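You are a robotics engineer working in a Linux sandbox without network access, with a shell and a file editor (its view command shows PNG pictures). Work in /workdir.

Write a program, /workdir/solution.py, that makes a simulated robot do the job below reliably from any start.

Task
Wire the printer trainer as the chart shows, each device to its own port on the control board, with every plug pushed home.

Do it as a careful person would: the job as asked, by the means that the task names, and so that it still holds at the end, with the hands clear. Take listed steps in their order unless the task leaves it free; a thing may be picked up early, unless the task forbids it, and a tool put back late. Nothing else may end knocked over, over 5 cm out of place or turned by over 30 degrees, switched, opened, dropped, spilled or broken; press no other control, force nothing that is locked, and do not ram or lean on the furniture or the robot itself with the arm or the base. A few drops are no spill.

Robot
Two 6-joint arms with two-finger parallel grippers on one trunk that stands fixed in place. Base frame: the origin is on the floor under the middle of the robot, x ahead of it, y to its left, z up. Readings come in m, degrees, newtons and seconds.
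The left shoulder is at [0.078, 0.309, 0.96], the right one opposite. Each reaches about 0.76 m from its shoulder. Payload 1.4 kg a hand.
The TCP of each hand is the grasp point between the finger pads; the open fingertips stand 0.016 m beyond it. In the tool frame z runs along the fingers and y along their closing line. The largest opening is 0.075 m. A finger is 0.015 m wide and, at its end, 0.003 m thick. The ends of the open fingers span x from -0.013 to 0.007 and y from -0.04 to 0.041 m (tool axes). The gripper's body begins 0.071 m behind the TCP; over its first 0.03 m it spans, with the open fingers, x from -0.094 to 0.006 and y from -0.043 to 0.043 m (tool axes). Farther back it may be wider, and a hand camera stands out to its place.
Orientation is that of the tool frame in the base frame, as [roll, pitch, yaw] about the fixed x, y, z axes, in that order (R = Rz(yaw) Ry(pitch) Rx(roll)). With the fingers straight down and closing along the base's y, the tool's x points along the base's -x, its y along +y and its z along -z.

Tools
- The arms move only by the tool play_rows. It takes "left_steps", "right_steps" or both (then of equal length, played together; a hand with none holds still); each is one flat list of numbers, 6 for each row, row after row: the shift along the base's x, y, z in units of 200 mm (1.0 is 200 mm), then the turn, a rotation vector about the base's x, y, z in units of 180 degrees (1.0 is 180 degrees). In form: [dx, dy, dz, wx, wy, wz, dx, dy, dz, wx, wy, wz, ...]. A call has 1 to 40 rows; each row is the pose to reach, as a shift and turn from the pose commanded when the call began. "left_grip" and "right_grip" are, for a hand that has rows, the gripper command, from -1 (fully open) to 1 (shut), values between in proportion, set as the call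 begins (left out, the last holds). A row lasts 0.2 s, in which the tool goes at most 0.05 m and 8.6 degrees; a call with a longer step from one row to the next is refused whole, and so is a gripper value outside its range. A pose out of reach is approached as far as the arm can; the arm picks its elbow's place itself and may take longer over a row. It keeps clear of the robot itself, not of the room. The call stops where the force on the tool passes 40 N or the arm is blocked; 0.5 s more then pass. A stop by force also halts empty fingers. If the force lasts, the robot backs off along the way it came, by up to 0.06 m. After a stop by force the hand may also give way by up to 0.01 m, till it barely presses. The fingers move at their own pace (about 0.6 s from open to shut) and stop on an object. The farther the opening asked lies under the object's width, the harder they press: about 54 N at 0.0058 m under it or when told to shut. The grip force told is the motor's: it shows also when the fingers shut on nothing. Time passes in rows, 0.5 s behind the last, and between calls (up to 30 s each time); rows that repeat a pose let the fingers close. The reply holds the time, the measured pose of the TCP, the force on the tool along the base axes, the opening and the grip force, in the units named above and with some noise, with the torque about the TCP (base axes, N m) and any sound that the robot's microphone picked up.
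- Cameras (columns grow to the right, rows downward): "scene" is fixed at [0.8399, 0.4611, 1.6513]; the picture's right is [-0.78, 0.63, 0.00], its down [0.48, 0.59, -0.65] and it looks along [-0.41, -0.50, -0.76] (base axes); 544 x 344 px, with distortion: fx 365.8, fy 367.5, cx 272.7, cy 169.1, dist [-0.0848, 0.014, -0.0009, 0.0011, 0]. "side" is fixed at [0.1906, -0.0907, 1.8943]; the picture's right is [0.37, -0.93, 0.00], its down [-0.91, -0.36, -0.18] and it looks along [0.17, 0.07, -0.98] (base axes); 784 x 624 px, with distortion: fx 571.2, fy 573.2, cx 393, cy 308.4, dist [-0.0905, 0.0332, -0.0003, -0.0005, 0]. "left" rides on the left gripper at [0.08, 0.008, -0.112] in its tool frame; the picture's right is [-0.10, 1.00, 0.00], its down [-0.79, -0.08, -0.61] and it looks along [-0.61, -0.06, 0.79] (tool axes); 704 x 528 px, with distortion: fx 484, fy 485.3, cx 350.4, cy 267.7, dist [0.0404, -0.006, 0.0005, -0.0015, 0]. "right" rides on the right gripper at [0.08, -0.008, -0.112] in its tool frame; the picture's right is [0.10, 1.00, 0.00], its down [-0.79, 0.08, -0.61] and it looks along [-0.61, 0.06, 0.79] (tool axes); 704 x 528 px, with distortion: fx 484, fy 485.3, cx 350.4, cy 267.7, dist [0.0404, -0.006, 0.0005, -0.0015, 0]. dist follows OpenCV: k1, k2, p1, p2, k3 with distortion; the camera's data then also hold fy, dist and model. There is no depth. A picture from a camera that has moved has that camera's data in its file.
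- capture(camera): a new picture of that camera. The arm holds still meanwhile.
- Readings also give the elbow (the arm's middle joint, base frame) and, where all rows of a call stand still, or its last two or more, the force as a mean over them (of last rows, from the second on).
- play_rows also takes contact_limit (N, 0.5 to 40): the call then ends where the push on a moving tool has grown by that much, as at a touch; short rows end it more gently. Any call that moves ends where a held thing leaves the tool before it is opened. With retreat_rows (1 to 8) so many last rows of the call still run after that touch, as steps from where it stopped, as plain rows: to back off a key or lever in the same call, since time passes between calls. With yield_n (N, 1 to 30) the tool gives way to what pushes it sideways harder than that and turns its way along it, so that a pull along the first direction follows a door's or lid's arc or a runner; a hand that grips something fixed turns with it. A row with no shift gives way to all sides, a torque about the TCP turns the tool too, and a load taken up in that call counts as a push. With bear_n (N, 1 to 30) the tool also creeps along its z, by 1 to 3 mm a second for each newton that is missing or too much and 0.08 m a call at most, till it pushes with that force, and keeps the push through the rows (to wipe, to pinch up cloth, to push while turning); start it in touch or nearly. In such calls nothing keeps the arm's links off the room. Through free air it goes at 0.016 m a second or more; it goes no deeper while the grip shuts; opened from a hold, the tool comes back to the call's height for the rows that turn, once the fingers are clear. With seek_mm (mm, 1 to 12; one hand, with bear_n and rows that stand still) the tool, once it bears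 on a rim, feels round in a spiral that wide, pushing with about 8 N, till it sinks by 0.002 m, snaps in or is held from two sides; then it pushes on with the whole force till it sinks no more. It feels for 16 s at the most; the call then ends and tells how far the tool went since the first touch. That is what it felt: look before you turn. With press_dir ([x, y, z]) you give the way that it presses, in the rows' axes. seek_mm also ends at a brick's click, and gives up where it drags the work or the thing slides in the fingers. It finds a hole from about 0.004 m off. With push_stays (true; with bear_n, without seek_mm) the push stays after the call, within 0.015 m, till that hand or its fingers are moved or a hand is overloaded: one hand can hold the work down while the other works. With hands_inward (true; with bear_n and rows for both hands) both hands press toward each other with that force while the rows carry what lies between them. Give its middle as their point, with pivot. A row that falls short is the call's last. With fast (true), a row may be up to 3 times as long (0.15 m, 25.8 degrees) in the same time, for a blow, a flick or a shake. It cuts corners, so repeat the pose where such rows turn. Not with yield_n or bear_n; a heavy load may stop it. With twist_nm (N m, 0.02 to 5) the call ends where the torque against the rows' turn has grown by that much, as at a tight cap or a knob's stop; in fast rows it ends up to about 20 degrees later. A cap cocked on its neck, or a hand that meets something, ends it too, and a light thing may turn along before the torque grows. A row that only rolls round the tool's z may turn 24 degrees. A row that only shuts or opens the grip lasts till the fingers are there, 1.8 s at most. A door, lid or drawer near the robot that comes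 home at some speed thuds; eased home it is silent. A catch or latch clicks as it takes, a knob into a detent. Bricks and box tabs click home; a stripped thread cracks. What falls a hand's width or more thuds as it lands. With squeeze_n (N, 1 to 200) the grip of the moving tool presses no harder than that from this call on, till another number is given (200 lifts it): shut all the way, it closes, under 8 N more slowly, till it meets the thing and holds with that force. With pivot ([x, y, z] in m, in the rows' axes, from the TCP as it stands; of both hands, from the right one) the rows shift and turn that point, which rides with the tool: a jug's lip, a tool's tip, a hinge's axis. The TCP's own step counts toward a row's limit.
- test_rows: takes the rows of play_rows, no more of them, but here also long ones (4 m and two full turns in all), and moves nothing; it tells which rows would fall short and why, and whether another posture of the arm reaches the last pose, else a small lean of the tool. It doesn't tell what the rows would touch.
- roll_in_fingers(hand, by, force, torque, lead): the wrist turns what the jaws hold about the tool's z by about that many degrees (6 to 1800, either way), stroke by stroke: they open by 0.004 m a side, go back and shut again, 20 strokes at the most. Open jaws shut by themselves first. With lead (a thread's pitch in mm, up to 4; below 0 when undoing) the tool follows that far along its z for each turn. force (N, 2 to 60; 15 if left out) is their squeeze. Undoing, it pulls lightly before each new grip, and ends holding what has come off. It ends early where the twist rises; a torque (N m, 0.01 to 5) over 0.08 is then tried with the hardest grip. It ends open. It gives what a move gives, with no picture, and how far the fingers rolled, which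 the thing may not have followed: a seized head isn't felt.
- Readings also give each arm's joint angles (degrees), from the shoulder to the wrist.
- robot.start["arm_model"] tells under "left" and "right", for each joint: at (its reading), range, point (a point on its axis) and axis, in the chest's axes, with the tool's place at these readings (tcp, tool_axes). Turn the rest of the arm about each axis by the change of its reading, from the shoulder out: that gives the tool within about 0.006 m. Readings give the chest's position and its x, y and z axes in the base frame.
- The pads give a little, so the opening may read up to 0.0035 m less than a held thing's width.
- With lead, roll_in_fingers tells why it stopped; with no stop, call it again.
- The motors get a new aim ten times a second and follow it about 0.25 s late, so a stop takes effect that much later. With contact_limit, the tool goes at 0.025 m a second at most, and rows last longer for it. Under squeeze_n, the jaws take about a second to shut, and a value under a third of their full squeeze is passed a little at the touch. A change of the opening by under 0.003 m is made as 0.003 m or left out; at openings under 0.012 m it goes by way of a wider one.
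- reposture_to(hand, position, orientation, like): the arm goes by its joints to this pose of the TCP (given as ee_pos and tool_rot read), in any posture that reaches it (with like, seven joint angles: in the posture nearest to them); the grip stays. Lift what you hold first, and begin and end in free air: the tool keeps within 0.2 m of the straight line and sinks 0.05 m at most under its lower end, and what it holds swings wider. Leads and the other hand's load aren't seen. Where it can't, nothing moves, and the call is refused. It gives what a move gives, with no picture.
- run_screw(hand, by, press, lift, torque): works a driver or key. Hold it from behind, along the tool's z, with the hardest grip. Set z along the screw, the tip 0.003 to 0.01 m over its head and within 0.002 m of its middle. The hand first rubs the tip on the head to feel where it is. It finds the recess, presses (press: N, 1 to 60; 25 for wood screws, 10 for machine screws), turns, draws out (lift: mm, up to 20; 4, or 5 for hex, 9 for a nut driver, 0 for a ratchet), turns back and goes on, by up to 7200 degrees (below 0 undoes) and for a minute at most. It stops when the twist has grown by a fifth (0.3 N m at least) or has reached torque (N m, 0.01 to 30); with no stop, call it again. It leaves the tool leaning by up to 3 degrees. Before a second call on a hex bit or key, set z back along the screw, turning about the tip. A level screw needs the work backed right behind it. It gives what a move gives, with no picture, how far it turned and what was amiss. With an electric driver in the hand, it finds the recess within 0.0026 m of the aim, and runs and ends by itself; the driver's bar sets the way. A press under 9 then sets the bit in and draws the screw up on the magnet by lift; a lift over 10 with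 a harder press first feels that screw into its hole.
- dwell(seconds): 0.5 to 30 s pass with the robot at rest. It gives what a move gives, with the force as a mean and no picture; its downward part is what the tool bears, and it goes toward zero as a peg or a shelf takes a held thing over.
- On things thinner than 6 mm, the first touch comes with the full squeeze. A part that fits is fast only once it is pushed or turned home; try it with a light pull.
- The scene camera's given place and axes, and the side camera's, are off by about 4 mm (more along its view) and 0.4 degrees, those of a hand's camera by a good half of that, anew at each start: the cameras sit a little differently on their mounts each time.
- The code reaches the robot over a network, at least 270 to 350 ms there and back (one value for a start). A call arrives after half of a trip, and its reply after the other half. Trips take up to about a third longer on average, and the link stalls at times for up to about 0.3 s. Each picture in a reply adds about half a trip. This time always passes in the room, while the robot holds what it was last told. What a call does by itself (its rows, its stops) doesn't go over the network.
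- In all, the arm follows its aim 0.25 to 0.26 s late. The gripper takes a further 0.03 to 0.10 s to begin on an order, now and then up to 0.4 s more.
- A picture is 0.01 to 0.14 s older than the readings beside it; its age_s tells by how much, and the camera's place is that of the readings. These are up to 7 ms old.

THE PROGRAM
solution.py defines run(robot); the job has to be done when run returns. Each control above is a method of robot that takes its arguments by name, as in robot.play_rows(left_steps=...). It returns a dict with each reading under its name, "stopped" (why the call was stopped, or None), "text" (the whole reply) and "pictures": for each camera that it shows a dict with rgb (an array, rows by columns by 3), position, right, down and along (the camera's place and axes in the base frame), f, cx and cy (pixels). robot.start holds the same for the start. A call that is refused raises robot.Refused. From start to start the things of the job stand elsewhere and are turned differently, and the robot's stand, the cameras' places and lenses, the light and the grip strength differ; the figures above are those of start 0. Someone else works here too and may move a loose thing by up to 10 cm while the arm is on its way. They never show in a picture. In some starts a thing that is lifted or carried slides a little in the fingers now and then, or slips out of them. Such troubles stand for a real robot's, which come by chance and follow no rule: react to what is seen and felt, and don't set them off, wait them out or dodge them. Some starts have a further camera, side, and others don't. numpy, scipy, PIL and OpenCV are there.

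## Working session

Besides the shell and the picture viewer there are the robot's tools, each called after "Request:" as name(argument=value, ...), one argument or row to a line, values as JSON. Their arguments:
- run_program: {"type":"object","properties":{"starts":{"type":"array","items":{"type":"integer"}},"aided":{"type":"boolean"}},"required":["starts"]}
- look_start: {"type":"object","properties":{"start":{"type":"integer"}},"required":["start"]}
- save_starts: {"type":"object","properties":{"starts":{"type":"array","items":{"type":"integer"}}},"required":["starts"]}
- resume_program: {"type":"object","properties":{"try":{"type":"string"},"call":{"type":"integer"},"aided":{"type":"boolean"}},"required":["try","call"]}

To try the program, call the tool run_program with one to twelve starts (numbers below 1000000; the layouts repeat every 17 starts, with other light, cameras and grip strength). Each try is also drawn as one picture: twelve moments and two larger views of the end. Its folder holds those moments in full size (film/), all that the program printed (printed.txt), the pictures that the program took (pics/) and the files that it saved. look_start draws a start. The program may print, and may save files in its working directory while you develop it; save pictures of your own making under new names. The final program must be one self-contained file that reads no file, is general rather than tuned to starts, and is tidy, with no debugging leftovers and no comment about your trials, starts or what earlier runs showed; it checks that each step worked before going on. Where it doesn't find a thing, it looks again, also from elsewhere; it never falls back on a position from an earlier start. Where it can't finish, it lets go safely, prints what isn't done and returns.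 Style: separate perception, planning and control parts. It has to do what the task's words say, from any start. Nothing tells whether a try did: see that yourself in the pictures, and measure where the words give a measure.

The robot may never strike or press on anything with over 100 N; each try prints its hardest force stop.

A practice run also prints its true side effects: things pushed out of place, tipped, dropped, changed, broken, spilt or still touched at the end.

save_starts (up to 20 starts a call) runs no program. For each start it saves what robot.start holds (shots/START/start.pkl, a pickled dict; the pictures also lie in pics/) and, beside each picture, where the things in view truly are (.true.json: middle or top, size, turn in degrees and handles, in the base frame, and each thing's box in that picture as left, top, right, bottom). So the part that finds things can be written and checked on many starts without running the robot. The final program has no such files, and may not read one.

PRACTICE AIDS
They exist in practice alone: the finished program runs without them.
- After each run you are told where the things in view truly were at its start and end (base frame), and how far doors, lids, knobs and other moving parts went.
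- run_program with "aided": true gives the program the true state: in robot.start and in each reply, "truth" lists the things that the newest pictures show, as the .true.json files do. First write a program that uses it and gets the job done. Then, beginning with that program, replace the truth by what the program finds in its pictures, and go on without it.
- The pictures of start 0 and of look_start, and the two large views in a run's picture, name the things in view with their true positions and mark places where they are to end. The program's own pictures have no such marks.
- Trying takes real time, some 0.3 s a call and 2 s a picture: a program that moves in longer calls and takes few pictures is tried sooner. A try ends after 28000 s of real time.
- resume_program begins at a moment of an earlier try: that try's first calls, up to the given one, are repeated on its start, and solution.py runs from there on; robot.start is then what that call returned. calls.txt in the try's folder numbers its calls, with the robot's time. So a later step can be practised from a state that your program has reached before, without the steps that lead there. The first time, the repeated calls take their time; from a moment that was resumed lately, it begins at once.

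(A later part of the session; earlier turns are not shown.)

```bash
cd /workdir; cat src/e_planning.py
```

```text
# ====================================================================================== PLANNING
# ---------------------------------------------------------------------------------------- free room

PARTITION = -0.56  # the hands keep left of this y
STAND = np.array([0.14, 0.845])  # the robot's own stand reaches to this x and z of the base frame
HAND_BULK = np.r_[grid(np.linspace(-94, 6, 6), np.linspace(-43, 43, 5), [-71]), grid([-94, 6], [-43, 0, 43], [-101]),
                  grid([64, 96], [-22, 0, 22], [-96, -128]), grid([-100, -44, 12], [-55, 0, 55], [-140, -210])] * MM
PALM, CAMERA = np.array([[[-94, -43, -250], [6, 43, -71]], [[0, -22, -250], [96, 22, -96]]]) * MM
FINGERTIPS, FINGER_SHANKS = np.array([16, 9, 2]) * MM, np.array([-6, -14, -26, -40, -55]) * MM
LOOKING_GAP = 13 * MM  # hides little of a picture and cannot pinch a cable


def finger_points(gap, heights, count):
    """Points on both faces of both fingers, at these values of the tool's z."""
    thick, back = (np.interp(-heights, -FINGER[:, 0], FINGER[:, k]) for k in (1, 2))
    return np.concatenate([np.c_[FINGER_EDGE + part * (back - FINGER_EDGE), side * (gap / 2 + face * thick), heights]
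                           for part, side, face in grid(np.linspace(0, 1, count), [-1, 1], [0, 1])])


class Room:
    """Where one arm can go."""

    def __init__(self, calibration, relief, spare=4 * DEG):
        self.calibration, self.relief = calibration, relief
        self.spare = spare  # of each joint's travel

    def clearance(self, tools, gap):
        """How far the hand could sink from these poses."""
        bulk = carry(tools, HAND_BULK)
        heights = [self.relief.clearance(carry(tools, finger_points(gap, FINGERTIPS, 4)), 2 * MM).min(-1),
                   self.relief.clearance(carry(tools, finger_points(gap, FINGER_SHANKS, 6)), 4 * MM).min(-1) - 2 * MM,
                   self.relief.clearance(bulk, 12 * MM).min(-1) - 10 * MM]
        return np.where(bulk[..., 1].min(-1) > PARTITION, np.min(heights, 0), -1)

    def arm_clear(self, q):
        """Whether the arm's links are clear of the room, and its hand of the robot's stand and shoulder."""
        kinematics = self.calibration.kinematics
        skeleton = kinematics.skeleton(q)
        hand = carry(kinematics.forward(q), np.r_[HAND_BULK, finger_points(45 * MM, FINGERTIPS[:1], 2)])
        joints = carry(inv(self.calibration.place()), skeleton[..., 1:, :])
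        return (((joints[..., 1] > PARTITION + 0.04) & (self.relief.clearance(joints, 0.05) > 0.05)).all(-1)
                & (norm(np.maximum(hand[..., ::2] - STAND, 0), axis=-1).min(-1) > 0.045)
                & (norm(hand - skeleton[..., :1, :], axis=-1).min(-1) > 0.06))

    def strain(self, tools):
        """Cost of tool poses: it grows toward the joints' limits, and is infinite out of reach."""
        q = self.calibration.posture(tools, margin=self.spare)
        reached, q = ~np.isnan(q[..., 0]), np.nan_to_num(q)
        low, high = self.calibration.kinematics.limits
        spare = np.minimum(np.minimum(q - low, high - q).min(-1), (q[..., 2] - 20 * DEG) / 2)
        return np.where(reached & self.arm_clear(q), 1.5 * ramp(spare, 16 * DEG, 3 * DEG) ** 2, np.inf)

    def hidden(self, tools, points):
        """Whether something stands between the hand's camera and each point."""
        ways = unit((tools @ self.calibration.mount())[:, :3, 3] - points)
        line = points[:, None] + ways[:, None] * np.arange(24, 80, 5)[:, None] * MM
        return self.relief.clearance(line, 4 * MM).min(1) < 0


# ---------------------------------------------------------------------------------------- paths

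FREE_HEIGHT, CARRYING_HEIGHT, HANGING_HEIGHT = 0.16, 0.125, 0.33


def tether(frames, anchor):
    """Cost of carrying a plug to these poses while the anchor socket holds its lead's other end."""
    if anchor is None:
        return 0
    bend = 30 * MM
    ends, root = (plug_tail(frame) - bend * frame[..., :3, 2] for frame in (frames, seated(anchor)))
    span = norm(ends - root + (CARRYING_HEIGHT - plug_middle(frames)[..., 2:]) * UP, axis=-1) + 2 * bend
    return np.where(span < CABLE_LENGTH - 15 * MM, 2.5 * ramp(span, CABLE_LENGTH - 65 * MM, CABLE_LENGTH - 15 * MM), np.inf)


def bent(kinematics, q, places):
    """Postures near q with the pinch at these places; the tool tilts only where a joint has no more travel."""
    low, high = kinematics.limits + [[2 * DEG], [-2 * DEG]]
    low[2] = LEAST_ELBOW
    goal, weights = pose(places, kinematics.forward(q)[:, :3, :3]), np.repeat([1, 0.04], 3)
    for _ in range(12):
        miss = offset(goal, kinematics.forward(q) @ pose(PINCH)) * weights
        slope, free = kinematics.jacobian(q, PINCH) * weights[:, None], np.ones(q.shape, bool)
        for _ in range(2):
            moving = np.swapaxes(slope, 1, 2) * free[..., None]
            step = np.linalg.solve(moving @ np.swapaxes(moving, 1, 2) + 1e-5 * np.eye(6), moving @ miss[..., None])[..., 0]
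            free &= ~((q <= low) & (step < 0) | (q >= high) & (step > 0))
        q = np.clip(q + step / np.maximum(abs(step).max(1, keepdims=True) / 0.25, 1), low, high)
    return q


def plan_path(room, start, goal, height, gap):
    """Postures that lead straight up to a height, across, and straight down to the goal."""
    kinematics, trainer = room.calibration.kinematics, room.calibration.place()
    ends = (kinematics.forward(np.array([start, goal])) @ pose(PINCH))[:, :3, 3]
    middle = carry(inv(trainer), ends).mean(0)
    options = []
    for extra, detour in ((0, 0), (0, 0.08), (0.04, 0.04), (0.04, 0.16), (0.1, 0.1), (0.1, 0.24)):
        tops = np.maximum(ends, [-9, -9, TABLE_HEIGHT + height + extra])
        places, progress = [], []
        for end, top, part in zip(ends, tops, (0, 1)):
            count = int(np.ceil((top - end)[2] / 0.022))
            places.append(np.linspace(end, top, count + 1)[1:])
            progress.append(np.full(count, part))
        count = 1 + int(max(norm(tops[1] - tops[0]) / 0.036, abs(goal - start).max() / 0.11))
        parts = np.arange(1, count + 1) / count
        aside = trainer[:3, :3] @ unit(([-0.3, 0, 0] - middle) * [1, 1, 0]) * detour
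        across = tops[0] + np.outer(parts, tops[1] - tops[0]) + np.outer(np.sin(parts * np.pi), aside)
        places = np.r_[places[0], across, places[1][-2::-1]]
        progress = np.r_[progress[0], parts, progress[1][1:]]
        path = bent(kinematics, start + np.outer(progress, goal - start), places)
        crossing = path[(progress > 0) & (progress < 1)]
        free = (room.clearance(room.calibration.tool(crossing), gap) * room.arm_clear(crossing)).min() if count > 1 else 1
        options.append((free, path))
        if free > 0.03:
            break
    free, path = max(options, key=lambda option: option[0])
    if free <= 0:
        raise Setback('there is no clear way for the hand')
    return np.r_[path[abs(path - goal).max(1) > 0.3 * DEG], [goal]]


# ---------------------------------------------------------------------------------------- views

VIEWPOINTS = grid(np.arange(-0.2, 0.21, 0.05), np.arange(-0.45, 0.46, 0.05), [0.14, 0.19],
                  np.arange(-120, 121, 30) * DEG, np.array([-35, -12, 8, 28]) * DEG)


def plan_view(room, blank, spots, earlier, posture, facing=UP):
    """The posture whose picture tells most of the spots that the earlier ones have not; also its worth.

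    blank is a view of this arm's camera, with the fingers masked; the spots are best seen from where they are facing.
    """
    tools = pose(VIEWPOINTS[:, :3], hand_turn(*VIEWPOINTS[:, 3:].T))
    tools = tools[norm(VIEWPOINTS[:, :2] - np.median(spots[:, :2], 0), axis=1) < 0.4]
    tools = tools[room.strain(tools) < 1]
    tools = tools[room.clearance(tools, LOOKING_GAP) > 0.045]
    if not len(tools):
        return None, 0.0
    cameras = tools @ room.calibration.mount()
    middle = cv2.erode(packed(blank.clear), np.ones((41, 41), np.uint8))
    toward = cameras[:, None, :3, 3] - spots
    ways = unit(toward)
    worth = sample(middle, blank.pixels(carry(inv(cameras), spots))) * (0.25 / norm(toward, axis=-1)) ** 1.3
    worth *= ramp(ways @ facing, 0.2, 0.8)
    for reach in (15 * MM, 35 * MM):
        worth *= np.where(room.relief.clearance(spots + reach * ways) > 0, 1, 0.3)
    for sight in earlier:
        angle = np.arccos(np.clip((ways * unit(sight.eye - spots)).sum(-1), -1, 1))
        worth *= np.where(sight.shows(spots), 0.8 * ramp(angle, 3 * DEG, 45 * DEG), 1)
    landmarks = np.array([socket.mouth for pair in make_connections() for socket in pair] + list(corners(*PLATE)[1::2]))
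    shown = sample(middle, blank.pixels(carry(inv(cameras), landmarks))).sum(1)
    postures = room.calibration.posture(tools)
    worth = worth.mean(1) * (0.6 + 0.4 * ramp(shown, 0, 4)) * np.exp(-0.08 * abs(postures - posture).max(1))
    return postures[worth.argmax()], worth.max()


def draw_spots(places, weights, count=100):
    """Places drawn evenly by their weights."""
    total = np.cumsum(weights)
    return places[np.searchsorted(total, (np.arange(count) + 0.5) / count * total[-1])]


# ---------------------------------------------------------------------------------------- seats

SEATING_ANGLES, SEATING_RANGE = np.array([15, 21, 28, 37]) * DEG, np.array([3, 36]) * DEG
SEATING_COSTS = np.array([0.3, 0, 0.5, 1.5])


def pinched(colour, angle, sideways):
    """A hold as it is aimed for."""
    return Hold(colour, PINCH + 4.5 * MM * about(1, angle)[:, 2], angle, sideways)


class Entry:
    """How a held plug goes into its seat corner first, which finds the hole from millimetres away."""

    def __init__(self, hold, seat):
        upright = shifted(seat @ inv(hold.frame()), NOSE_LENGTH * UP)
        ahead = unit(upright[:3, 0] * [1, 1, 0]) * (-1 if hold.angle > 5 * DEG else 1)
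        aside = np.cross(UP, ahead)
        self.ways = ways = np.array([ahead, aside * np.sign(aside @ [-1, -0.1, 0])])  # to that corner of the hole
        halves = abs(ways @ seat[:3, :3]) @ nose_box(hold.colour)[1]
        corner = pose(seat[:3, 3] + halves @ ways)
        tilts = np.outer(np.linspace(1, 0, 7), np.arcsin(0.9 * MM / halves) @ np.cross(UP, ways))
        self.tools = corner @ pose(turn=rotation(tilts)) @ inv(corner) @ upright  # as it is stood up on the corner
        self.corner = (inv(upright) @ corner)[:3, 3]  # in the tool frame
        self.landing = shifted(self.tools[0], -np.minimum(halves + 0.3 * MM, 4.5 * MM) @ ways)


def plan_seat(room, hold, sockets, start, shunned=()):
    """The best way to push a held plug into one of the sockets: (cost, socket, the plug's pose there)."""
    options = list(itertools.product(sockets, (np.pi / 2, -np.pi / 2)))
    seats = np.array([seated(*option) for option in options])
    tools = seats @ inv(hold.frame())
    landings = np.array([Entry(hold, seat).landing for seat in seats])
    costs = room.strain(tools) + room.strain(shifted(landings, 0.025 * UP)) + 12 * norm(seats[:, :3, 3] - start, axis=1)
    costs += np.where(np.minimum(*room.clearance(np.array([tools, landings]), hold.width())) > 0, 0, np.inf)
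    costs += 0.8 * room.hidden(landings, seats[:, :3, 3])
    costs += [0.7 * sum(np.allclose(seat, other) for other in shunned) for seat in seats]
    return costs.min(), options[costs.argmin()][0], seats[costs.argmin()]


def plan_sweep(room, hold, seat, count):
    """Two tool poses between which the held plug's nose brushes over a mouth; the way differs with the count."""
    upright = shifted(seat @ inv(hold.frame()), (NOSE_LENGTH + 1.5 * MM) * UP)
    ways = level(np.roll([0, 90, 180, 270, 45, 225, 135, 315], -count) * DEG)
    ends = shifted(np.broadcast_to(upright, (2, 8, 4, 4)), np.array([-ways, ways]) * 17 * MM)
    usable = (np.isfinite(room.strain(ends)) & (room.clearance(ends, hold.width()) > 0)).all(0)
    return ends[:, usable.argmax()] if usable.any() else None


def plan_tipping(room, hold, sockets, start):
    """To which angle a held plug had best be tipped: (cost of seating it then, socket, angle)."""
    plans = [plan_seat(room, hold.turned(angle), sockets, start) for angle in SEATING_ANGLES]
    costs = np.array([plan[0] for plan in plans]) + SEATING_COSTS
    best = costs.argmin()
    return costs[best] + np.minimum(costs[:3] - min(costs[best], 99), 1.5).mean(), plans[best][1], SEATING_ANGLES[best]


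# ---------------------------------------------------------------------------------------- pivots

@dataclass
class Wall:
    """A spot on an upright face of the trainer, to push a plug's lip against; fields may hold many."""
    spot: np.ndarray
    normal: np.ndarray
    slide: np.ndarray  # how far the lip may go above and below the spot
    heading: np.ndarray  # of the hand
    stoop: np.ndarray  # how far the hand may lean toward the wall

    def __getitem__(self, index):
        return Wall(*(field[index] for field in vars(self).values()))

    def lean(self, start, angle):
        """The hand's lean when a plug has been tipped from one angle to another: first it stands up, then the hand."""
        return np.maximum(-np.clip(start - 42 * DEG, 0, self.stoop), np.minimum(26 * DEG - angle, 10 * DEG))

    def against(self, hold, angle):
        """Tool poses with the lip of the held plug, swivelled to an angle, on the spot."""
        return pose(self.spot, hand_turn(self.heading, self.lean(hold.angle, angle))) @ pose(-hold.lip(angle))

    def apart(self, tool, hold, angle):
        return (carry(tool, hold.lip(np.atleast_1d(angle))) - self.spot) @ self.normal


def make_walls():
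    motors = [MOTOR + device.mouth * [0, 1, 0] for _, device in make_connections() if device.colour == 'black']
    rows = []
    for box, slide in [(PLATE, 2.5 * MM), (BOARD, 2 * MM)] + [(motor, 4 * MM) for motor in motors]:
        (near, right, _), (far, left, top) = box
        xs, ys = (np.linspace(low + 14 * MM, high - 14 * MM, round((high - low) / (20 * MM)))
                  for low, high in ((near, far), (right, left)))
        rows += [grid(x, y, [top - 2.4 * slide], [way], [slide], np.array([-15, 0, 15]) * DEG, np.array([24, 35]) * DEG)
                 for x, y, way in ((xs, [left], np.pi / 2), (xs, [right], -np.pi / 2), ([far], ys, 0), ([near], ys, np.pi))]
    rows = np.vstack(rows)
    rows = rows[norm(rows[:, :3] - SWITCH.mean(0), axis=1) > 48 * MM]
    return Wall(rows[:, :3], level(rows[:, 3]), rows[:, 4], rows[:, 3] + rows[:, 5], rows[:, 6])


WALLS = make_walls()


def plan_pivot(room, hold, angle, start, socket, anchor, crowding, bias):
    """The best spot for tipping a held plug to an angle on its way to a socket: (cost, wall)."""
    ways, lip = level(WALLS.heading), hold.lip(hold.angle)
    first, last = (shifted(WALLS.against(hold, stage), ways * back) for stage, back in ((hold.angle, 7 * MM), (angle, 1 * MM)))
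    lever = (first[:, :3, :3] @ (SWIVEL - lip))[:, 2]
    costs = room.strain(first) + room.strain(last) + bias(first) + 20 * (1 - (ways * WALLS.normal).sum(1))
    costs += 8 * norm(WALLS.spot - start, axis=1) + 2 * norm(WALLS.spot - socket.mouth, axis=1)
< truncated lines 272-281 >
...osts.min(), WALLS[costs.argmin()]


# ---------------------------------------------------------------------------------------- grasps

def relaying_cost(plug, sockets):
    """Cost of having to bring a plug elsewhere and take it anew."""
    return 6 + 12 * min(norm(socket.mouth - plug.middle()) for socket in sockets)


@dataclass
class Grasp:
    tool: np.ndarray
    hold: Hold
    opening: float
    cost: float
    by_cable: bool

    def above(self, height):
        """The tool's pose before it, drawn back as steeply as the fingers' plane allows."""
        return shifted(self.tool, height * unit(UP - self.tool[2, 1] * self.tool[:3, 1]))


class Outlook:
    """What it will cost one arm to get a plug into one of the sockets, by how it has taken hold of it."""
    ANGLES = np.array([15, 23, 31]) * DEG

    def __init__(self, room, plug, sockets, anchor):
        start = plug.middle()
        self.relaying = relaying_cost(plug, sockets)
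        self.direct, self.pivoted = {}, {}
        for sideways in (False, True):
            seats = [plan_seat(room, pinched(plug.colour, angle, sideways), sockets, start) for angle in self.ANGLES]
            self.direct[sideways] = np.array([seat[0] for seat in seats]) + [0.8, 0.5, 0.8]
            hold = pinched(plug.colour, 75 * DEG, sideways)
            cost, socket, angle = plan_tipping(room, hold, sockets, start)
            more, _ = plan_pivot(room, hold, angle, start, socket, anchor, lambda points: 0 * points[..., 0], lambda tools: 0)
            self.pivoted[sideways] = cost + 0.3 + 0.7 * more

    def cost(self, angle, sideways):
        nearest = abs(angle[:, None] - self.ANGLES).argmin(1)
        direct = np.where(sideways, self.direct[True][nearest], self.direct[False][nearest])
        pivoted = np.where(sideways, self.pivoted[True], self.pivoted[False]) + 2.5 * ramp(angle, 78 * DEG, 100 * DEG)
        costs = np.select([angle < 12 * DEG, angle < 33 * DEG, angle < 100 * DEG], [np.inf, direct, pivoted], np.inf)
        return np.minimum(costs, self.relaying + ramp(abs(abs(angle) - 75 * DEG), 15 * DEG, 75 * DEG))


def hand_turns(frame):
    """Ways of holding the hand over a long thing with this pose; also their leans and rolls."""
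    flat = frame[:3, 2] if abs(frame[2, 2]) < 0.85 else frame[:3, 0]
    lattice = grid(bearing(flat) + np.arange(0, 360, 12) * DEG, np.arange(-35, 36, 10) * DEG, np.arange(-30, 31, 15) * DEG)
    return hand_turn(*lattice.T), lattice[:, 1], lattice[:, 2]


def brushing(tools, gap, course):
    """How surely the hand, coming down to these poses, would push a plug away by its cable (0 to 1)."""
    points = (course[:, None] - np.arange(0, 0.05, 0.008)[:, None] * UP).reshape(-1, 3)
    local = carry(inv(tools), points)
    x, y, z = np.moveaxis(local, -1, 0)
    thick, back = (np.interp(-z, -FINGER[:, 0], FINGER[:, k]) for k in (1, 2))
    across = abs(y) - gap / 2
    depths = [np.min([FINGER[0, 0] - z, FINGER_EDGE - x, x - back, across, thick - across], 0) + 2 * MM]
    depths += [np.minimum(local - low, high - local).min(-1) + 8 * MM for low, high in (PALM, CAMERA)]
    touch = ramp(np.max(depths, 0), -3 * MM, 3 * MM) * (1 + ramp(np.max(depths[1:], 0), 10 * MM, 50 * MM))
    return (touch.reshape(len(tools), len(course), -1).max(2) * np.exp(-np.arange(len(course)) * Trail.STEP / 0.3)).max(1)


def plan_grasp(room, plug, course, outlook, crowding, bias, cable=None):
    """The best grasp of a plug by its body, or by the stretch of its cable with the given pose; else None.

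    bias(tools) adds costs of the caller's own.
    """
    frame = plug.frame if cable is None else cable
    turns, leans, rolls = hand_turns(frame)
    axes = np.swapaxes(turns, 1, 2) @ frame[:3, :3]
    skew, faces = np.arcsin(np.minimum(abs(axes[:, 1, 2]), 1)), abs(axes[:, 1, :2])
    angle, sideways = np.arctan2(axes[:, 0, 2], axes[:, 2, 2]), faces[:, 0] > faces[:, 1]
    # A plug that is twisted till the fingers meet it across its diagonal jams there.
    diagonal = np.arctan2(PLUG_THICKNESS, plug_width(plug.colour))
    twist = np.arctan2(faces.min(1), faces.max(1)) / np.where(sideways, np.pi / 2 - diagonal, diagonal) * (cable is None)
    if cable is None:
        middle, width, depth = plug.middle(), plug_width(plug.colour), 7.5 * MM
        tools = pose(middle, turns) @ pose(-PINCH - 4.5 * MM * about(1, angle)[..., 2])
        costs = outlook.cost(angle, sideways) + 0.5 * sideways
    else:
        width, depth = 2 * CABLE_RADIUS, 6.5 * MM
        tools = pose(cable[:3, 3], turns) @ pose([2 * MM, 0, -6 * MM])
        costs = outlook.relaying + 1.5 + 30 * norm(cable[:3, 3] - plug.middle()) + ramp(abs(abs(angle) - 80 * DEG), 0, 60 * DEG)
    costs = costs + (skew / (20 * DEG)) ** 2 + (twist / 0.5) ** 2 + abs(rolls) + 0.3 * abs(leans - 15 * DEG)
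    usable = np.flatnonzero((skew < 27 * DEG) & (twist < 0.75))
    costs[usable] += room.strain(tools[usable])
    usable = usable[np.isfinite(costs[usable])]
    grasps = []
    spans = abs(axes[usable, 1]) @ [PLUG_THICKNESS, width, BODY_LENGTH / 2] if cable is None else width
    for opening in width + np.array([24, 16, 9]) * MM if len(usable) else ():
        extra = 2 * ramp((opening - spans) / 2, 10 * MM, 1 * MM) ** 2
        lift = np.maximum(1 * MM - np.minimum(*(room.clearance(tools[usable], gap) for gap in (opening, width + 3 * MM))), 0)
        lifted = shifted(tools[usable], lift[:, None] * UP)
        swept = np.concatenate([finger_points(gap, FINGERTIPS, 3) for gap in np.linspace(opening, width + 6 * MM, 3)])
        total = (costs[usable] + extra + np.where(lift < depth, 1.5 * ramp(lift, depth - 4 * MM, depth), np.inf)
                 + room.strain(shifted(lifted, [0, 0, 0.035])) + 4 * crowding(carry(lifted, swept)).mean(1) + bias(lifted)
                 + 2.5 * brushing(lifted, opening, course))
        best, index = total.argmin(), usable[total.argmin()]
        hold = Hold(plug.colour, carry(inv(lifted[best]), [plug.middle()])[0] * [1, 0, 1], angle[index], bool(sideways[index]))
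        grasps.append(Grasp(lifted[best], hold, opening, total[best], cable is not None))
    return min((grasp for grasp in grasps if np.isfinite(grasp.cost)), key=lambda grasp: grasp.cost, default=None)


def plan_unplugging(room, socket, bias):
    """The best grasp of a seated plug; the room is to be without that plug."""
    grasps = []
    for sideways, (angle, extra) in itertools.product((False, True), zip(SEATING_ANGLES, SEATING_COSTS)):
        hold = pinched(socket.colour, angle, sideways)
        cost, _, seat = plan_seat(room, hold, [socket], socket.mouth)
        tool = seat @ inv(hold.frame())
        grasps.append(Grasp(tool, hold, hold.width() + 14 * MM, cost + extra + sideways + np.sum(bias(tool[None])), False))
    return min(grasps, key=lambda grasp: grasp.cost)


def cable_stretches(course):
    """Poses of stretches of a cable near its plug, with z toward the plug."""
    if len(course) < 18:
        return []
    ways = unit(course[:-2] - course[2:])
    return pose(course[1:-1], plug_turn(bearing(ways), np.arcsin(-ways[:, 2])))[[1, 3, 5, 8, 11, 15]]


@dataclass
class Rake:
    """Tool poses along which the shut fingertips draw a cable, and so its plug, toward open ground."""
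    tools: np.ndarray
    push: float  # on the ground
    cost: float


def plan_rake(room, course, bias):
    """The best way to rake a plug by the course of its cable; else None."""
    index, direction, length, *turns = grid(np.arange(3, 13, 3), np.arange(0, 360, 30) * DEG, [0.05, 0.09], np.arange(-120, 121, 30) * DEG,
                                            np.array([-35, -15, 10]) * DEG, np.array([-25, 0, 25]) * DEG).T
    index, ways = index.astype(int), level(direction)
    points, along = course[index], unit(course[index + 1] - course[index - 1])
    tools = pose(points - 17 * MM * ways - 12 * MM * UP, hand_turn(*turns)) @ pose([1.5 * MM, 0, -FINGER[0, 0]])
    goal = [-0.05, 0.25 * np.sign(course[0, 1]), 0]
    costs = (2 * (ways * along).sum(1) ** 2 + 0.05 * index + 0.5 * abs(turns[2]) + bias(tools)
             + 15 * (norm(points + length[:, None] * ways - goal, axis=1) - norm(points - goal, axis=1) + 0.09))
    costs += room.strain(shifted(tools, 12 * MM * UP))
    usable = np.argsort(costs)[:min(np.isfinite(costs).sum(), 1200)]
    if not len(usable):
        return None
    strokes = np.linspace(0, 1, 9)[:, None, None] * (length[:, None] * ways)[usable]
    tools = shifted(np.broadcast_to(tools[usable], (9, len(usable), 4, 4)), strokes)
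    lift = np.maximum(-room.clearance(tools, 0).min(0), 0)
    tools = shifted(tools, lift[:, None] * UP)
    depth = points[usable, 2] - carry(tools[0], finger_points(0, FINGERTIPS[:1], 2))[..., 2].min(1)
    costs = costs[usable] + room.strain(tools[-1]) + np.where(depth > 0.5 * MM, 0, np.inf)
    best = costs.argmin()
    return Rake(tools[:, best], 3.0 * (depth[best] < 6 * MM), costs[best]) if np.isfinite(costs[best]) else None


# ---------------------------------------------------------------------------------------- places to set a plug down

def plan_touch(room, hold, tool, anchor, crowding, bias):
    """The tool's pose, turned as it is, with the held plug's nose on a bare flat spot nearby; also the spot's height."""
    tip = carry(tool, [hold.tip()])[0]
    spots = grid(np.arange(-0.2, 0.15, 0.008), np.arange(-0.32, 0.32, 0.008), [0])
    spots[:, 2] = -room.relief.clearance(spots)
    rings = spots[:, None] + np.concatenate([level(np.arange(8) * np.pi / 4) * radius for radius in (6 * MM, 14 * MM)])
    bare = (abs(room.relief.clearance(rings)).max(1) < 1 * MM) & (~within(spots, PLATE) | (spots[:, 0] < 0))
    spots, rings = spots[bare], rings[bare]
    tools = shifted(pose(spots - tip) @ tool, 1 * MM * UP)
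    fingers = carry(tools, finger_points(hold.width(), FINGERTIPS, 4))[..., 2].min(1) - spots[:, 2]
    costs = room.strain(tools) + 12 * norm(spots - tip, axis=1) + 5 * crowding(rings + 2 * MM * UP).mean(1) + bias(tools)
    costs += tether(tools @ hold.frame(), anchor) + np.where(room.clearance(tools, hold.width()) > fingers - 1 * MM, 0, np.inf)
    if not np.isfinite(costs).any():
        raise Setback('there is no bare spot to gauge the plug on')
    return tools[costs.argmin()], spots[costs.argmin(), 2]


def taking_cost(takers, spots, directions):
    """How hard it is for the best of the takers (rooms) to grasp plugs that lie on the spots, noses toward the directions."""
    headings = directions + np.pi + np.array([[-20], [0], [20]]) * DEG
    grasps = pose(spots + 2 * MM * UP, hand_turn(headings, 5 * DEG)) @ pose(-PINCH)
    costs = [np.minimum(taker.strain(grasps) + 9 * (taker.clearance(grasps, 32 * MM) < -2 * MM), 1.5).sum(0) for taker in takers]
    return 2 * np.min(costs, 0) if takers else 0


def plan_rest(room, hold, start, takers, sockets, anchor, crowding, bias):
    """The tool's pose for laying a held plug where one of the takers (rooms) can grasp it well; else None."""
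    spots = grid(np.arange(-0.172, 0.17, 0.02), np.arange(-0.38, 0.39, 0.02), [0])
    floors = -room.relief.clearance(spots)
    flat = (-room.relief.clearance(spots, 16 * MM) < floors + 1 * MM) & (floors < BOARD[1, 2] + 1 * MM)
    spots = spots + (floors + PLUG_THICKNESS / 2 + 1 * MM)[:, None] * UP
    costs = (6 * norm(spots - start, axis=1) + 6 * np.min([norm(spots - socket.mouth, axis=1) for socket in sockets], 0)
             + 4 * crowding(spots[:, None] + grid(*[np.arange(-24, 25, 8)] * 2, [-4]) * MM).mean(1)
             + 2.5 * ramp(spots[:, 0], -0.12, -0.18) + 1.5 * ~within(spots, PLATE, 15 * MM) * within(spots, PLATE))
    index, directions = grid(np.flatnonzero(flat), np.arange(0, 360, 20) * DEG).T
    spots, costs, ways = spots[index.astype(int)], costs[index.astype(int)], level(directions)
    if anchor is None:
        loop = spots[:, None] + grid([-0.1, -0.17], [-0.045, 0.045], [0]) @ np.swapaxes(about(2, directions), 1, 2)
        costs += (3 * ~within(loop, TABLE) + 0.8 * within(loop, PLATE) + 3 * (room.relief.clearance(loop, 0.02) < -0.07)).sum(1)
    else:
        costs += 1 - (ways * unit(spots - anchor.mouth)).sum(1)
    lean = np.clip(np.sign(hold.angle) * np.pi / 2 - hold.angle, -35 * DEG, 25 * DEG)
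    tools = pose(spots, hand_turn(directions + np.pi * (hold.angle > 0), lean)) @ pose(-hold.middle)
    costs += room.strain(tools) + bias(tools) + tether(tools @ hold.frame(), anchor)
    usable = np.argsort(costs)[:min(np.isfinite(costs).sum(), 3500)]
    if not len(usable):
        return None
    tools, spots, directions = tools[usable], spots[usable], directions[usable]
    solid = Plug(hold.colour, hold.frame()).solid()
    lift = 1 * MM - np.minimum(room.clearance(tools, 28 * MM), room.relief.clearance(carry(tools, solid)).min(1))
    costs = costs[usable] + 150 * np.maximum(lift, 0)
    costs += taking_cost(takers, spots, directions)
    return shifted(tools[costs.argmin()], max(lift[costs.argmin()], 0) * UP)


def plan_layout(room, goal, takers, device, used, crowding):
    """How to bring a plug near a posture so that its lead's other end comes to lie before the trainer.

    Gives postures from high up, where that end hangs free, down to over the goal; also the spot for that end.
    """
    kinematics, calibration, tool = room.calibration.kinematics, room.calibration, room.calibration.tool(goal)
    pinch, asides = carry(tool, [PINCH])[0], np.array([-90, -60, 0, 60, 90]) * MM
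    spots = grid(np.array([-175, -190, -155]) * MM, pinch[1] + asides, [7 * MM])
    asides = spots[:, 1] - pinch[1]
    # The hanging end keeps to the side where the cable leaves the fingers, and trails the hand as it lands.
    tops = spots * [1, 1, 0] + [-0.02, 0, HANGING_HEIGHT] + np.outer(0.3 * asides, [0, 1, 0]) - 0.05 * unit(np.cross(tool[:3, 1], UP))
    places = np.linspace(tops, pinch + 45 * MM * UP, 10).reshape(-1, 3)
    paths = start = np.tile(goal, (len(places), 1))
    for _ in range(2):
        misses = places - carry(calibration.tool(paths), [PINCH])[:, 0]
        paths = bent(kinematics, start, carry(kinematics.forward(paths), [PINCH])[:, 0] + misses @ calibration.place()[:3, :3].T)
    paths = paths.reshape(10, -1, 6)
    tools = calibration.tool(paths)
    costs = (taking_cost(takers, spots, np.pi - np.sign(asides) * 65 * DEG) + 1.5 * (asides == 0) + 30 * abs(spots[:, 0] + 0.175)
             + 8 * norm(spots - device.mouth, axis=1) + 30 * norm(carry(tools[0], [PINCH])[:, 0] - tops, axis=1)
             + 3 * crowding(spots[:, None] + grid(*[np.arange(-24, 25, 8)] * 2, [-3]) * MM).mean(1)
             + 2 * (room.relief.clearance(spots, 12 * MM) < 0) + sum(2 * ramp(norm(spots - spot, axis=1), 0.045, 0) for spot in used))
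    costs += np.where((room.arm_clear(paths) & (room.clearance(tools, LOOKING_GAP) > 0)).all(0), 0, np.inf)
    if not np.isfinite(costs).any():
        raise Setback('the lead cannot be laid out')
    return paths[:, costs.argmin()], spots[costs.argmin()]
```

```bash
cd /workdir; cat src/f_control.py src/d_cables.py; cat dev/dbg.py
```

```text
# ======================================================================================= CONTROL

STIFFNESS = np.array([80, 80, 80, 10, 10, 10.0])  # N m / rad
GEAR_SAG = np.array([0.05, 0.05, 0.03, 0.45, 0.45, 0.45]) * DEG  # per N m; the readings do not show it
FRICTION_LAG = np.array([0.35, 1.55, 0.9, 0.75, 0.95, 0.87]) * DEG
WRIST_LEVER, WRIST_RATE = 0.22, 190.0  # m from the fingertips; N / m there
FULL_OPENING = 75 * MM


class Arm:
    """One arm, moved along joint paths with its friction and softness allowed for."""

    def __init__(self, robot, hand):
        self.robot, self.hand = robot, hand
        self.kinematics = Kinematics(robot.start, hand)
        self.heard = ''
        self.read(robot.start)
        self.command, self.adrift = self.q.copy(), True  # adrift: the robot's own command may differ from it
        self.lag = np.array([-FRICTION_LAG, FRICTION_LAG])
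        self.blank = View(robot.start['pictures'][hand])
        self.mount = inv(self.kinematics.forward(self.q)) @ self.blank.pose
        self.blank.mask_hand(self.mount, LOOKING_GAP)
        self.calibration = None
        self.whites = []
        self.correction = np.zeros(6)

    def read(self, reply):
        turn = Rotation.from_euler('xyz', reply[self.hand + '_tool_rot'], degrees=True).as_matrix()
        joints = self.kinematics.posture(reply[self.hand + '_joint angles'])
        solved = self.kinematics.inverse(pose(reply[self.hand + '_ee_pos'], turn))
        self.q = (joints + solved) / 2 if abs(solved - joints).max() < 0.3 * DEG else joints
        self.gap = reply[self.hand + '_finger_gap']
        self.force = np.array(reply[self.hand + '_ft_force'])
        self.heard += str(reply.get('heard', ''))

    def driven(self):
        return np.clip((self.command - self.q) / (0.6 * FRICTION_LAG), -1, 1)

    def sagged(self):
        """The joints' readings less what the gears give under the hand's push."""
        lead = self.command - self.q
        return self.q - GEAR_SAG * STIFFNESS * (lead - np.clip(lead, *self.lag))

    def tool(self):
        return nudged(self.calibration.tool(self.sagged(), self.driven()), self.correction)

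    def posture(self, tool):
        q = self.calibration.posture(nudged(tool, -self.correction), margin=0)
        if np.isnan(q).any():
            raise Setback('a pose is out of reach')
        return q

    def capture(self):
        reply = self.robot.capture(camera=self.hand)
        self.heard += str(reply.get('heard', ''))
        view = View(reply['pictures'][self.hand])
        self.q = self.kinematics.inverse(view.pose @ inv(self.mount))
        return view

    def look(self, scene, hold=None):
        """Takes a picture, learns from it where the hand truly is, and gives its evidence."""
        view, mount = self.capture(), self.calibration.mount()
        view.mask_hand(mount, self.gap)
        clear = view.clear
        if hold is not None:
            view.clear = clear & ~view.outline([Plug(hold.colour, hold.frame()).solid()], mount, 10)
        view.registered = self.calibration.update(view, self.sagged(), self.driven(), TrainerEdges(scene))
        view.clear, view.tool = clear, view.pose @ inv(self.calibration.mount())
        self.correction = offset(view.tool, self.calibration.tool(self.sagged(), self.driven()))
        white = plate_white(view) if view.registered else None
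        if white is not None:
            self.whites.append(white)
        return Evidence(view, np.median(self.whites, 0) if self.whites else np.percentile(view.rgb, 95, (0, 1)), scene)

    def play(self, commands, opening=None, hold=0, **options):
        """Sends joint commands as rows."""
        low, high = self.kinematics.limits
        rows = [self.command]
        for goal in np.clip(np.reshape(commands, (-1, 6)), low + 0.3 * DEG, high - 0.3 * DEG):
            step = offset(*self.kinematics.forward(np.array([goal, rows[-1]])))
            count = 1 + int(max(norm(step[:3]) / 0.046, norm(step[3:]) / 0.14, abs(goal - rows[-1]).max() / 0.2))
            rows += list(np.linspace(rows[-1], goal, count + 1)[1:])
        rows = np.array(rows[1:] + rows[-1:] * hold)
        if opening is not None:
            options[self.hand + '_grip'] = float(np.clip(1 - 2 * opening / FULL_OPENING, -1, 1))
        for part in np.array_split(rows, (len(rows) - 1) // 40 + 1):
            steps = offset(self.kinematics.forward(part), self.kinematics.forward(self.command))
            options[self.hand + '_steps'] = (steps / np.repeat([0.2, np.pi], 3)).ravel().tolist()
            reply = self.robot.play_rows(**options)
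            self.read(reply)
            self.command = part[-1]
            if reply['stopped'] or any('out of reach' in key for key in reply):
                self.command, self.adrift = self.q.copy(), True
                raise Setback(f'the {self.hand} arm was stopped')

    def with_lag(self, path):
        """Commands that lead each joint by its friction, and the way each joint ends up moving."""
        commands, at, way = [], self.q, np.zeros(6)
        for q in path:
            moves = abs(q - at) > 0.12 * DEG
            way, at = np.where(moves, np.sign(q - at), way), np.where(moves, q, at)
            commands.append(at + np.where(way > 0, self.lag[1], self.lag[0]) * abs(way))
        return np.array(commands), way

    def follow(self, path, hold=2, **options):
        """Moves along joint postures through free air, and notes the lag that each joint showed."""
        start = self.q
        commands, way = self.with_lag(path)
        self.play(commands, hold=hold, **options)
        lag = self.command - self.q
        if hold and abs(lag).max() > 7 * DEG:
            self.command, self.adrift = self.q.copy(), True
            self.restate()
            raise Setback(f'the {self.hand} arm is held back')
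        if self.adrift:
            return self.restate()
        for j in np.flatnonzero((hold > 0) & (way != 0) & (abs(self.q - start) > 0.4 * DEG)):
            self.lag[int(way[j] > 0), j] = way[j] * np.clip(way[j] * lag[j], 0.4 * FRICTION_LAG[j], 1.8 * FRICTION_LAG[j])

    def restate(self):
        """Gives the robot the command as a pose, where rows only ever tell changes."""
        tool = self.kinematics.forward(self.command)
        try:
            self.read(self.robot.reposture_to(
                hand=self.hand, position=tool[:3, 3].tolist(), like=self.kinematics.readings(self.command).tolist(),
                orientation=Rotation.from_matrix(tool[:3, :3]).as_euler('xyz', degrees=True).tolist()))
            self.adrift = False
        except self.robot.Refused:
            pass  # it is tried again after the next move

    def travel(self, relief, goal, height, **options):
        """Moves over everything to a posture or a tool pose; friction alone can stop a move, so it tries twice."""
        self.correction = np.zeros(6)
        goal, room = goal if goal.ndim == 1 else self.posture(goal), Room(self.calibration, relief)
        with suppress(Setback):
            return self.follow(plan_path(room, self.q, goal, height, self.gap), **options)
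        self.follow(plan_path(room, self.q, goal, height, self.gap), **options)

    def line(self, goal, step=8 * MM, **options):
        """Moves the tool straight to a pose, by this much a row."""
        start = self.tool()
        change = offset(goal, start)
        count = 1 + int(max(norm(change[:3]) / step, norm(change[3:]) / (6 * step)))
        self.follow(self.posture(nudged(start, np.outer(np.arange(1, count + 1) / count, change))), **options)

    def rise(self, by, step=8 * MM, **options):
        """Lifts the hand straight up, however it has to tilt for that."""
        count = 1 + int(by / step)
        start = (self.kinematics.forward(self.q) @ pose(PINCH))[:3, 3]
        places = start + np.outer(np.arange(1, count + 1) / count, by * UP)
        self.follow(bent(self.kinematics, np.tile(self.q, (count, 1)), places), **options)

    def relax(self):
        """Takes the lead out of the command, so that no joint creeps on."""
        self.play(self.q + 0.3 * np.clip(self.command - self.q, -FRICTION_LAG, FRICTION_LAG))

    def landing(self, point, place):
        """Turns of the shoulder and the two wrist joints that bring a point of the tool to a place."""
        q = self.q.copy()
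        for _ in range(3):
            at = carry(nudged(self.calibration.tool(q, self.driven()), self.correction), [point])[0]
            q[[1, 3, 4]] += np.linalg.solve(self.kinematics.jacobian(q, point)[:3, [1, 3, 4]], place - at)
        return q - self.q

    def line_up(self, point, place, tolerance, tries):
        """Trims the wrist until a dip of the shoulder alone lands a point of the tool on a place.

        The big joints stick and jump by millimetres; the wrist's short levers make finer steps.
        """
        for _ in range(tries):
            change = self.landing(point, place) * [0, 0, 0, 1, 1, 0]
            change *= abs(change) * WRIST_LEVER > tolerance
            if not change.any():
                break
            way, goal = np.sign(change), self.q + change
            lead = np.where(way > 0, self.lag[1], self.lag[0]) * abs(way)
            rest = np.where(way != 0, goal + 0.4 * lead, self.command)
            self.play([np.where(way != 0, goal + lead, rest)] * 4 + [rest])
            for j in np.flatnonzero(way):
                self.lag[int(way[j] > 0), j] += 0.6 * np.clip(goal[j] - self.q[j], -0.3 * DEG, 0.3 * DEG)

    def lower(self, point, place, tolerance, tries, dips=1, beyond=0.0):
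        """Brings a point of the tool exactly down on a place a few millimetres below it."""
        self.line_up(point, place, tolerance, tries)
        command = self.command.copy()
        command[1] = self.q[1] + self.lag[1, 1]
        for _ in range(dips):
            dip = self.landing(point, place)[1] + beyond
            if dip < 0.15 * DEG:
                break
            command[1] += dip
            self.play(np.linspace(self.command, command, 4)[1:], hold=2)

    def leads(self, q, point, forces):
        """How far the command must lead postures for a point of the tool to push with these forces."""
        forces = np.asarray(forces) @ self.calibration.place()[:3, :3].T
        return (forces[..., None, :] @ self.kinematics.jacobian(q, point)[..., :3, :])[..., 0, :] * (1 / STIFFNESS + GEAR_SAG)

    def shove(self, tools, point, forces):
        """Moves through tool poses while a point of the tool pushes with a force, or one for each."""
        postures, sag = self.posture(tools), self.q - self.sagged()
        self.play(self.with_lag(postures + sag)[0] - sag + self.leads(postures, point, forces), hold=2)

    def sink(self, by):
        """Aims straight down by this much; tells whether something bore the hand well short of that."""
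        tools = shifted(np.tile(self.tool(), (6, 1, 1)), np.outer(np.arange(1, 7) / 6, -by * UP))
        self.shove(tools, PINCH, 0 * UP)
        return self.tool()[2, 3] - tools[-1, 2, 3] > 6 * MM

    def unload(self):
        """Stops pushing."""
        with suppress(Setback):
            self.play(self.q)

    def jaws(self, opening, squeeze=200, hold=3):
        self.play([], opening=opening, hold=hold, squeeze_n=squeeze)

    def press(self, q, point, forces):
        """Makes a point of the tool push with one force after the other, from where it was at posture q."""
        self.play(q + self.leads(q, point, forces) + np.eye(6)[1] * self.lag[1, 1], hold=1)

    def hears(self, sound):
        """Whether the sound has been heard since it was last asked for."""
        heard, self.heard = sound in self.heard, self.heard.replace(sound, '')
        return heard


# ---------------------------------------------------------------------------------------- cables

class Trail:
    """The likely courses of a cable from a plug's tail, followed step by step through the pictures."""
    STEP = 8 * MM

    def __init__(self, frame, colour, sights, relief, length, width=300):
        generator = np.random.default_rng(0)
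        self.points, self.ways = [plug_tail(frame)[None]], [-frame[None, :3, 2]]
        self.scores, self.parents = [np.zeros(1)], [np.zeros(1, int)]
        for _ in range(round(length / self.STEP)):
            parents = np.resize(np.arange(len(self.points[-1])), 14 * width)
            bends = generator.normal(0, 0.22, (len(parents), 3))
            before = self.ways[-1][parents]
            ways = unit(before + np.cross(bends, before))
            both = self.points[-1][parents, None] + ways[:, None] * [[self.STEP / 2], [self.STEP]]
            votes = np.array([sight.read(colour, sight.local(both))[..., 0].mean(1) for sight in sights])
            height = relief.clearance(both[:, 1])
            scores = (self.scores[-1][parents] + (0.25 * votes + 0.5 * np.minimum(votes, 0)).sum(0)
                      - 3 * (1 - (ways * before).sum(1)) - ramp(height, 0, -6 * MM) - 0.04 * ramp(height, 4 * MM, 10 * MM))
            order = np.argsort(-scores)
            cells = np.c_[np.round(both[order, 1] / (3 * MM)), np.round(ways[order] * 2)] @ 512.0 ** np.arange(6)
            kept = order[np.sort(np.unique(cells, return_index=True)[1])[:width]]
            for history, new in zip((self.points, self.ways, self.scores, self.parents), (both[:, 1], ways, scores, parents)):
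                history.append(new[kept])

    def course(self, step=-1, index=0):
        points = []
        for i in range(step % len(self.points), -1, -1):
            points.append(self.points[i][index])
            index = self.parents[i][index]
        return np.array(points[::-1])

    def joined(self, other):
        """The best course of a lead's length that runs from this plug to the other: its score and points."""
        best, course, count = -np.inf, None, round(CABLE_LENGTH / self.STEP)
        for i in range(2, len(self.points), 3):
            for j in range(max(count - i - 3, 0), min(count - i + 4, len(other.points))):
                apart = cdist(self.points[i], other.points[j], 'sqeuclidean') / (5 * MM) ** 2
                scores = (self.scores[i][:, None] + other.scores[j] - apart - 4 * (1 + self.ways[i] @ other.ways[j].T)
                          - 0.5 * (i + j - count) ** 2)
                if scores.max() > best:
                    a, b = np.unravel_index(scores.argmax(), scores.shape)
                    best, course = scores.max(), np.r_[self.course(i, a), other.course(j, b)[-2::-1]]
        return best, course


def crowding(sights, points):
    """How surely a cable or plug is at each point (0 to 1): all the pictures that show the point must agree."""
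    worst, count = np.ones(points.shape[:-1]), np.zeros(points.shape[:-1])
    for sight in sights:
        pixels = sight.view.project(points)
        shown = sample(sight.view.clear, pixels) > 0.5
        worst = np.minimum(worst, np.where(shown, sample(sight.clutter(), pixels), 1))
        count += shown
    return worst * np.minimum(count, 2) ** 2 / 4


def abreast(plug, other):
    """Whether two plugs lie side by side on the table, as the ends of an untouched lead do."""
    apart = other.middle() - plug.middle()
    return (20 * MM < norm(apart) < 60 * MM and abs(apart @ plug.frame[:3, 2]) < 20 * MM
            and plug.frame[:3, 2] @ other.frame[:3, 2] > 0.85 and max(plug.middle()[2], other.middle()[2]) < 14 * MM)


def mate_odds(socket, plugs, before, sights, relief):
    """Log odds of each loose plug being the other end of the lead in the socket.

    Its cable should run to the socket and to no other plug.  It should lie where that end was left, and
    not where a plug lay before.
    """
    root = Trail(seated(socket), socket.colour, sights, relief, 0.25)
    trails = [Trail(plug.frame, plug.colour, sights, relief, 0.25) for plug in plugs]
    odds = []
    for plug, trail in zip(plugs, trails):
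        link = root.joined(trail)[0]
        rival = max([trail.joined(other)[0] for other in trails if other is not trail], default=0)
        paired = max(ramp(rival, 0, 12), any(abreast(plug, other) for other in plugs))
        odds.append(8 * ramp(link, -8, 8) - 5 * paired - 2 * ramp(norm(plug.middle() - socket.mouth), 0.16, 0.26))
        plug.why = (max(link, -99), paired)
        if socket.free_end is not None:
            moved = min([norm(plug.middle() - other.middle()) for other in before], default=1)
            odds[-1] += 6 * ramp(moved, 4 * MM, 20 * MM) + 4 * ramp(norm(plug.middle() - socket.free_end), 0.12, 0.04) - 4
            plug.why += (moved * 1e3, norm(plug.middle() - socket.free_end) * 1e3, odds[-1])
    return np.array(odds)
import sys,pickle,time
np.set_printoptions(precision=2,suppress=True,linewidth=200)
T0=time.time(); LIMIT=1e9
class Count:
    def __init__(s,robot,n=0): s._r=robot; s.n=n; s.start=robot.start; s.Refused=robot.Refused; s.t=0; s.truth=None; s.keys=set(); s.stops=0
    def __getattr__(s,k):
        if k.startswith('__'): raise AttributeError(k)
        f=getattr(s._r,k)
        def g(**kw):
            if time.time()-T0>LIMIT: raise RuntimeError('time limit')
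            if s.stops>12: raise RuntimeError('many stops')
            r=f(**kw); s.stops=s.stops*.98+bool(r.get('stopped')); s.n+=1; s.t=r.get('time_s',s.t); s.truth=r.get('truth',s.truth); s.last=r
            if r.get('stopped') or any('out of reach' in x for x in r): print('   >>',r.get('stopped'),[v for x,v in r.items() if 'out of reach' in x])
            new=[x for x in r if x not in s.keys]; s.keys|=set(r)
            if 0: print('   KEYS',{x:str(r[x])[:150] for x in new if x not in('pictures','truth')})
            return r
        return g
def slim(v):
    d={k:x for k,x in v.__dict__.items() if k!='maps'}; d['rgb']=cv2.imencode('.png',v.rgb)[1]; d['clear']=cv2.imencode('.png',v.clear.astype(np.uint8))[1]; return d
def fat(d):
    v=View.__new__(View); v.__dict__.update(d); v.rgb=cv2.imdecode(d['rgb'],1); v.clear=cv2.imdecode(d['clear'],0)>0
    if 'distortion' in d:
        src=cv2.initUndistortRectifyMap(v.lens,v.distortion,None,v.lens,v.rgb.shape[1::-1],cv2.CV_32FC1)
        v.rgb=cv2.remap(v.rgb,*src,cv2.INTER_CUBIC,borderMode=cv2.BORDER_REPLICATE); v.clear=cv2.remap(v.clear.astype(np.uint8),*src,cv2.INTER_NEAREST,borderMode=cv2.BORDER_REPLICATE)>0; del v.distortion
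    return v
```

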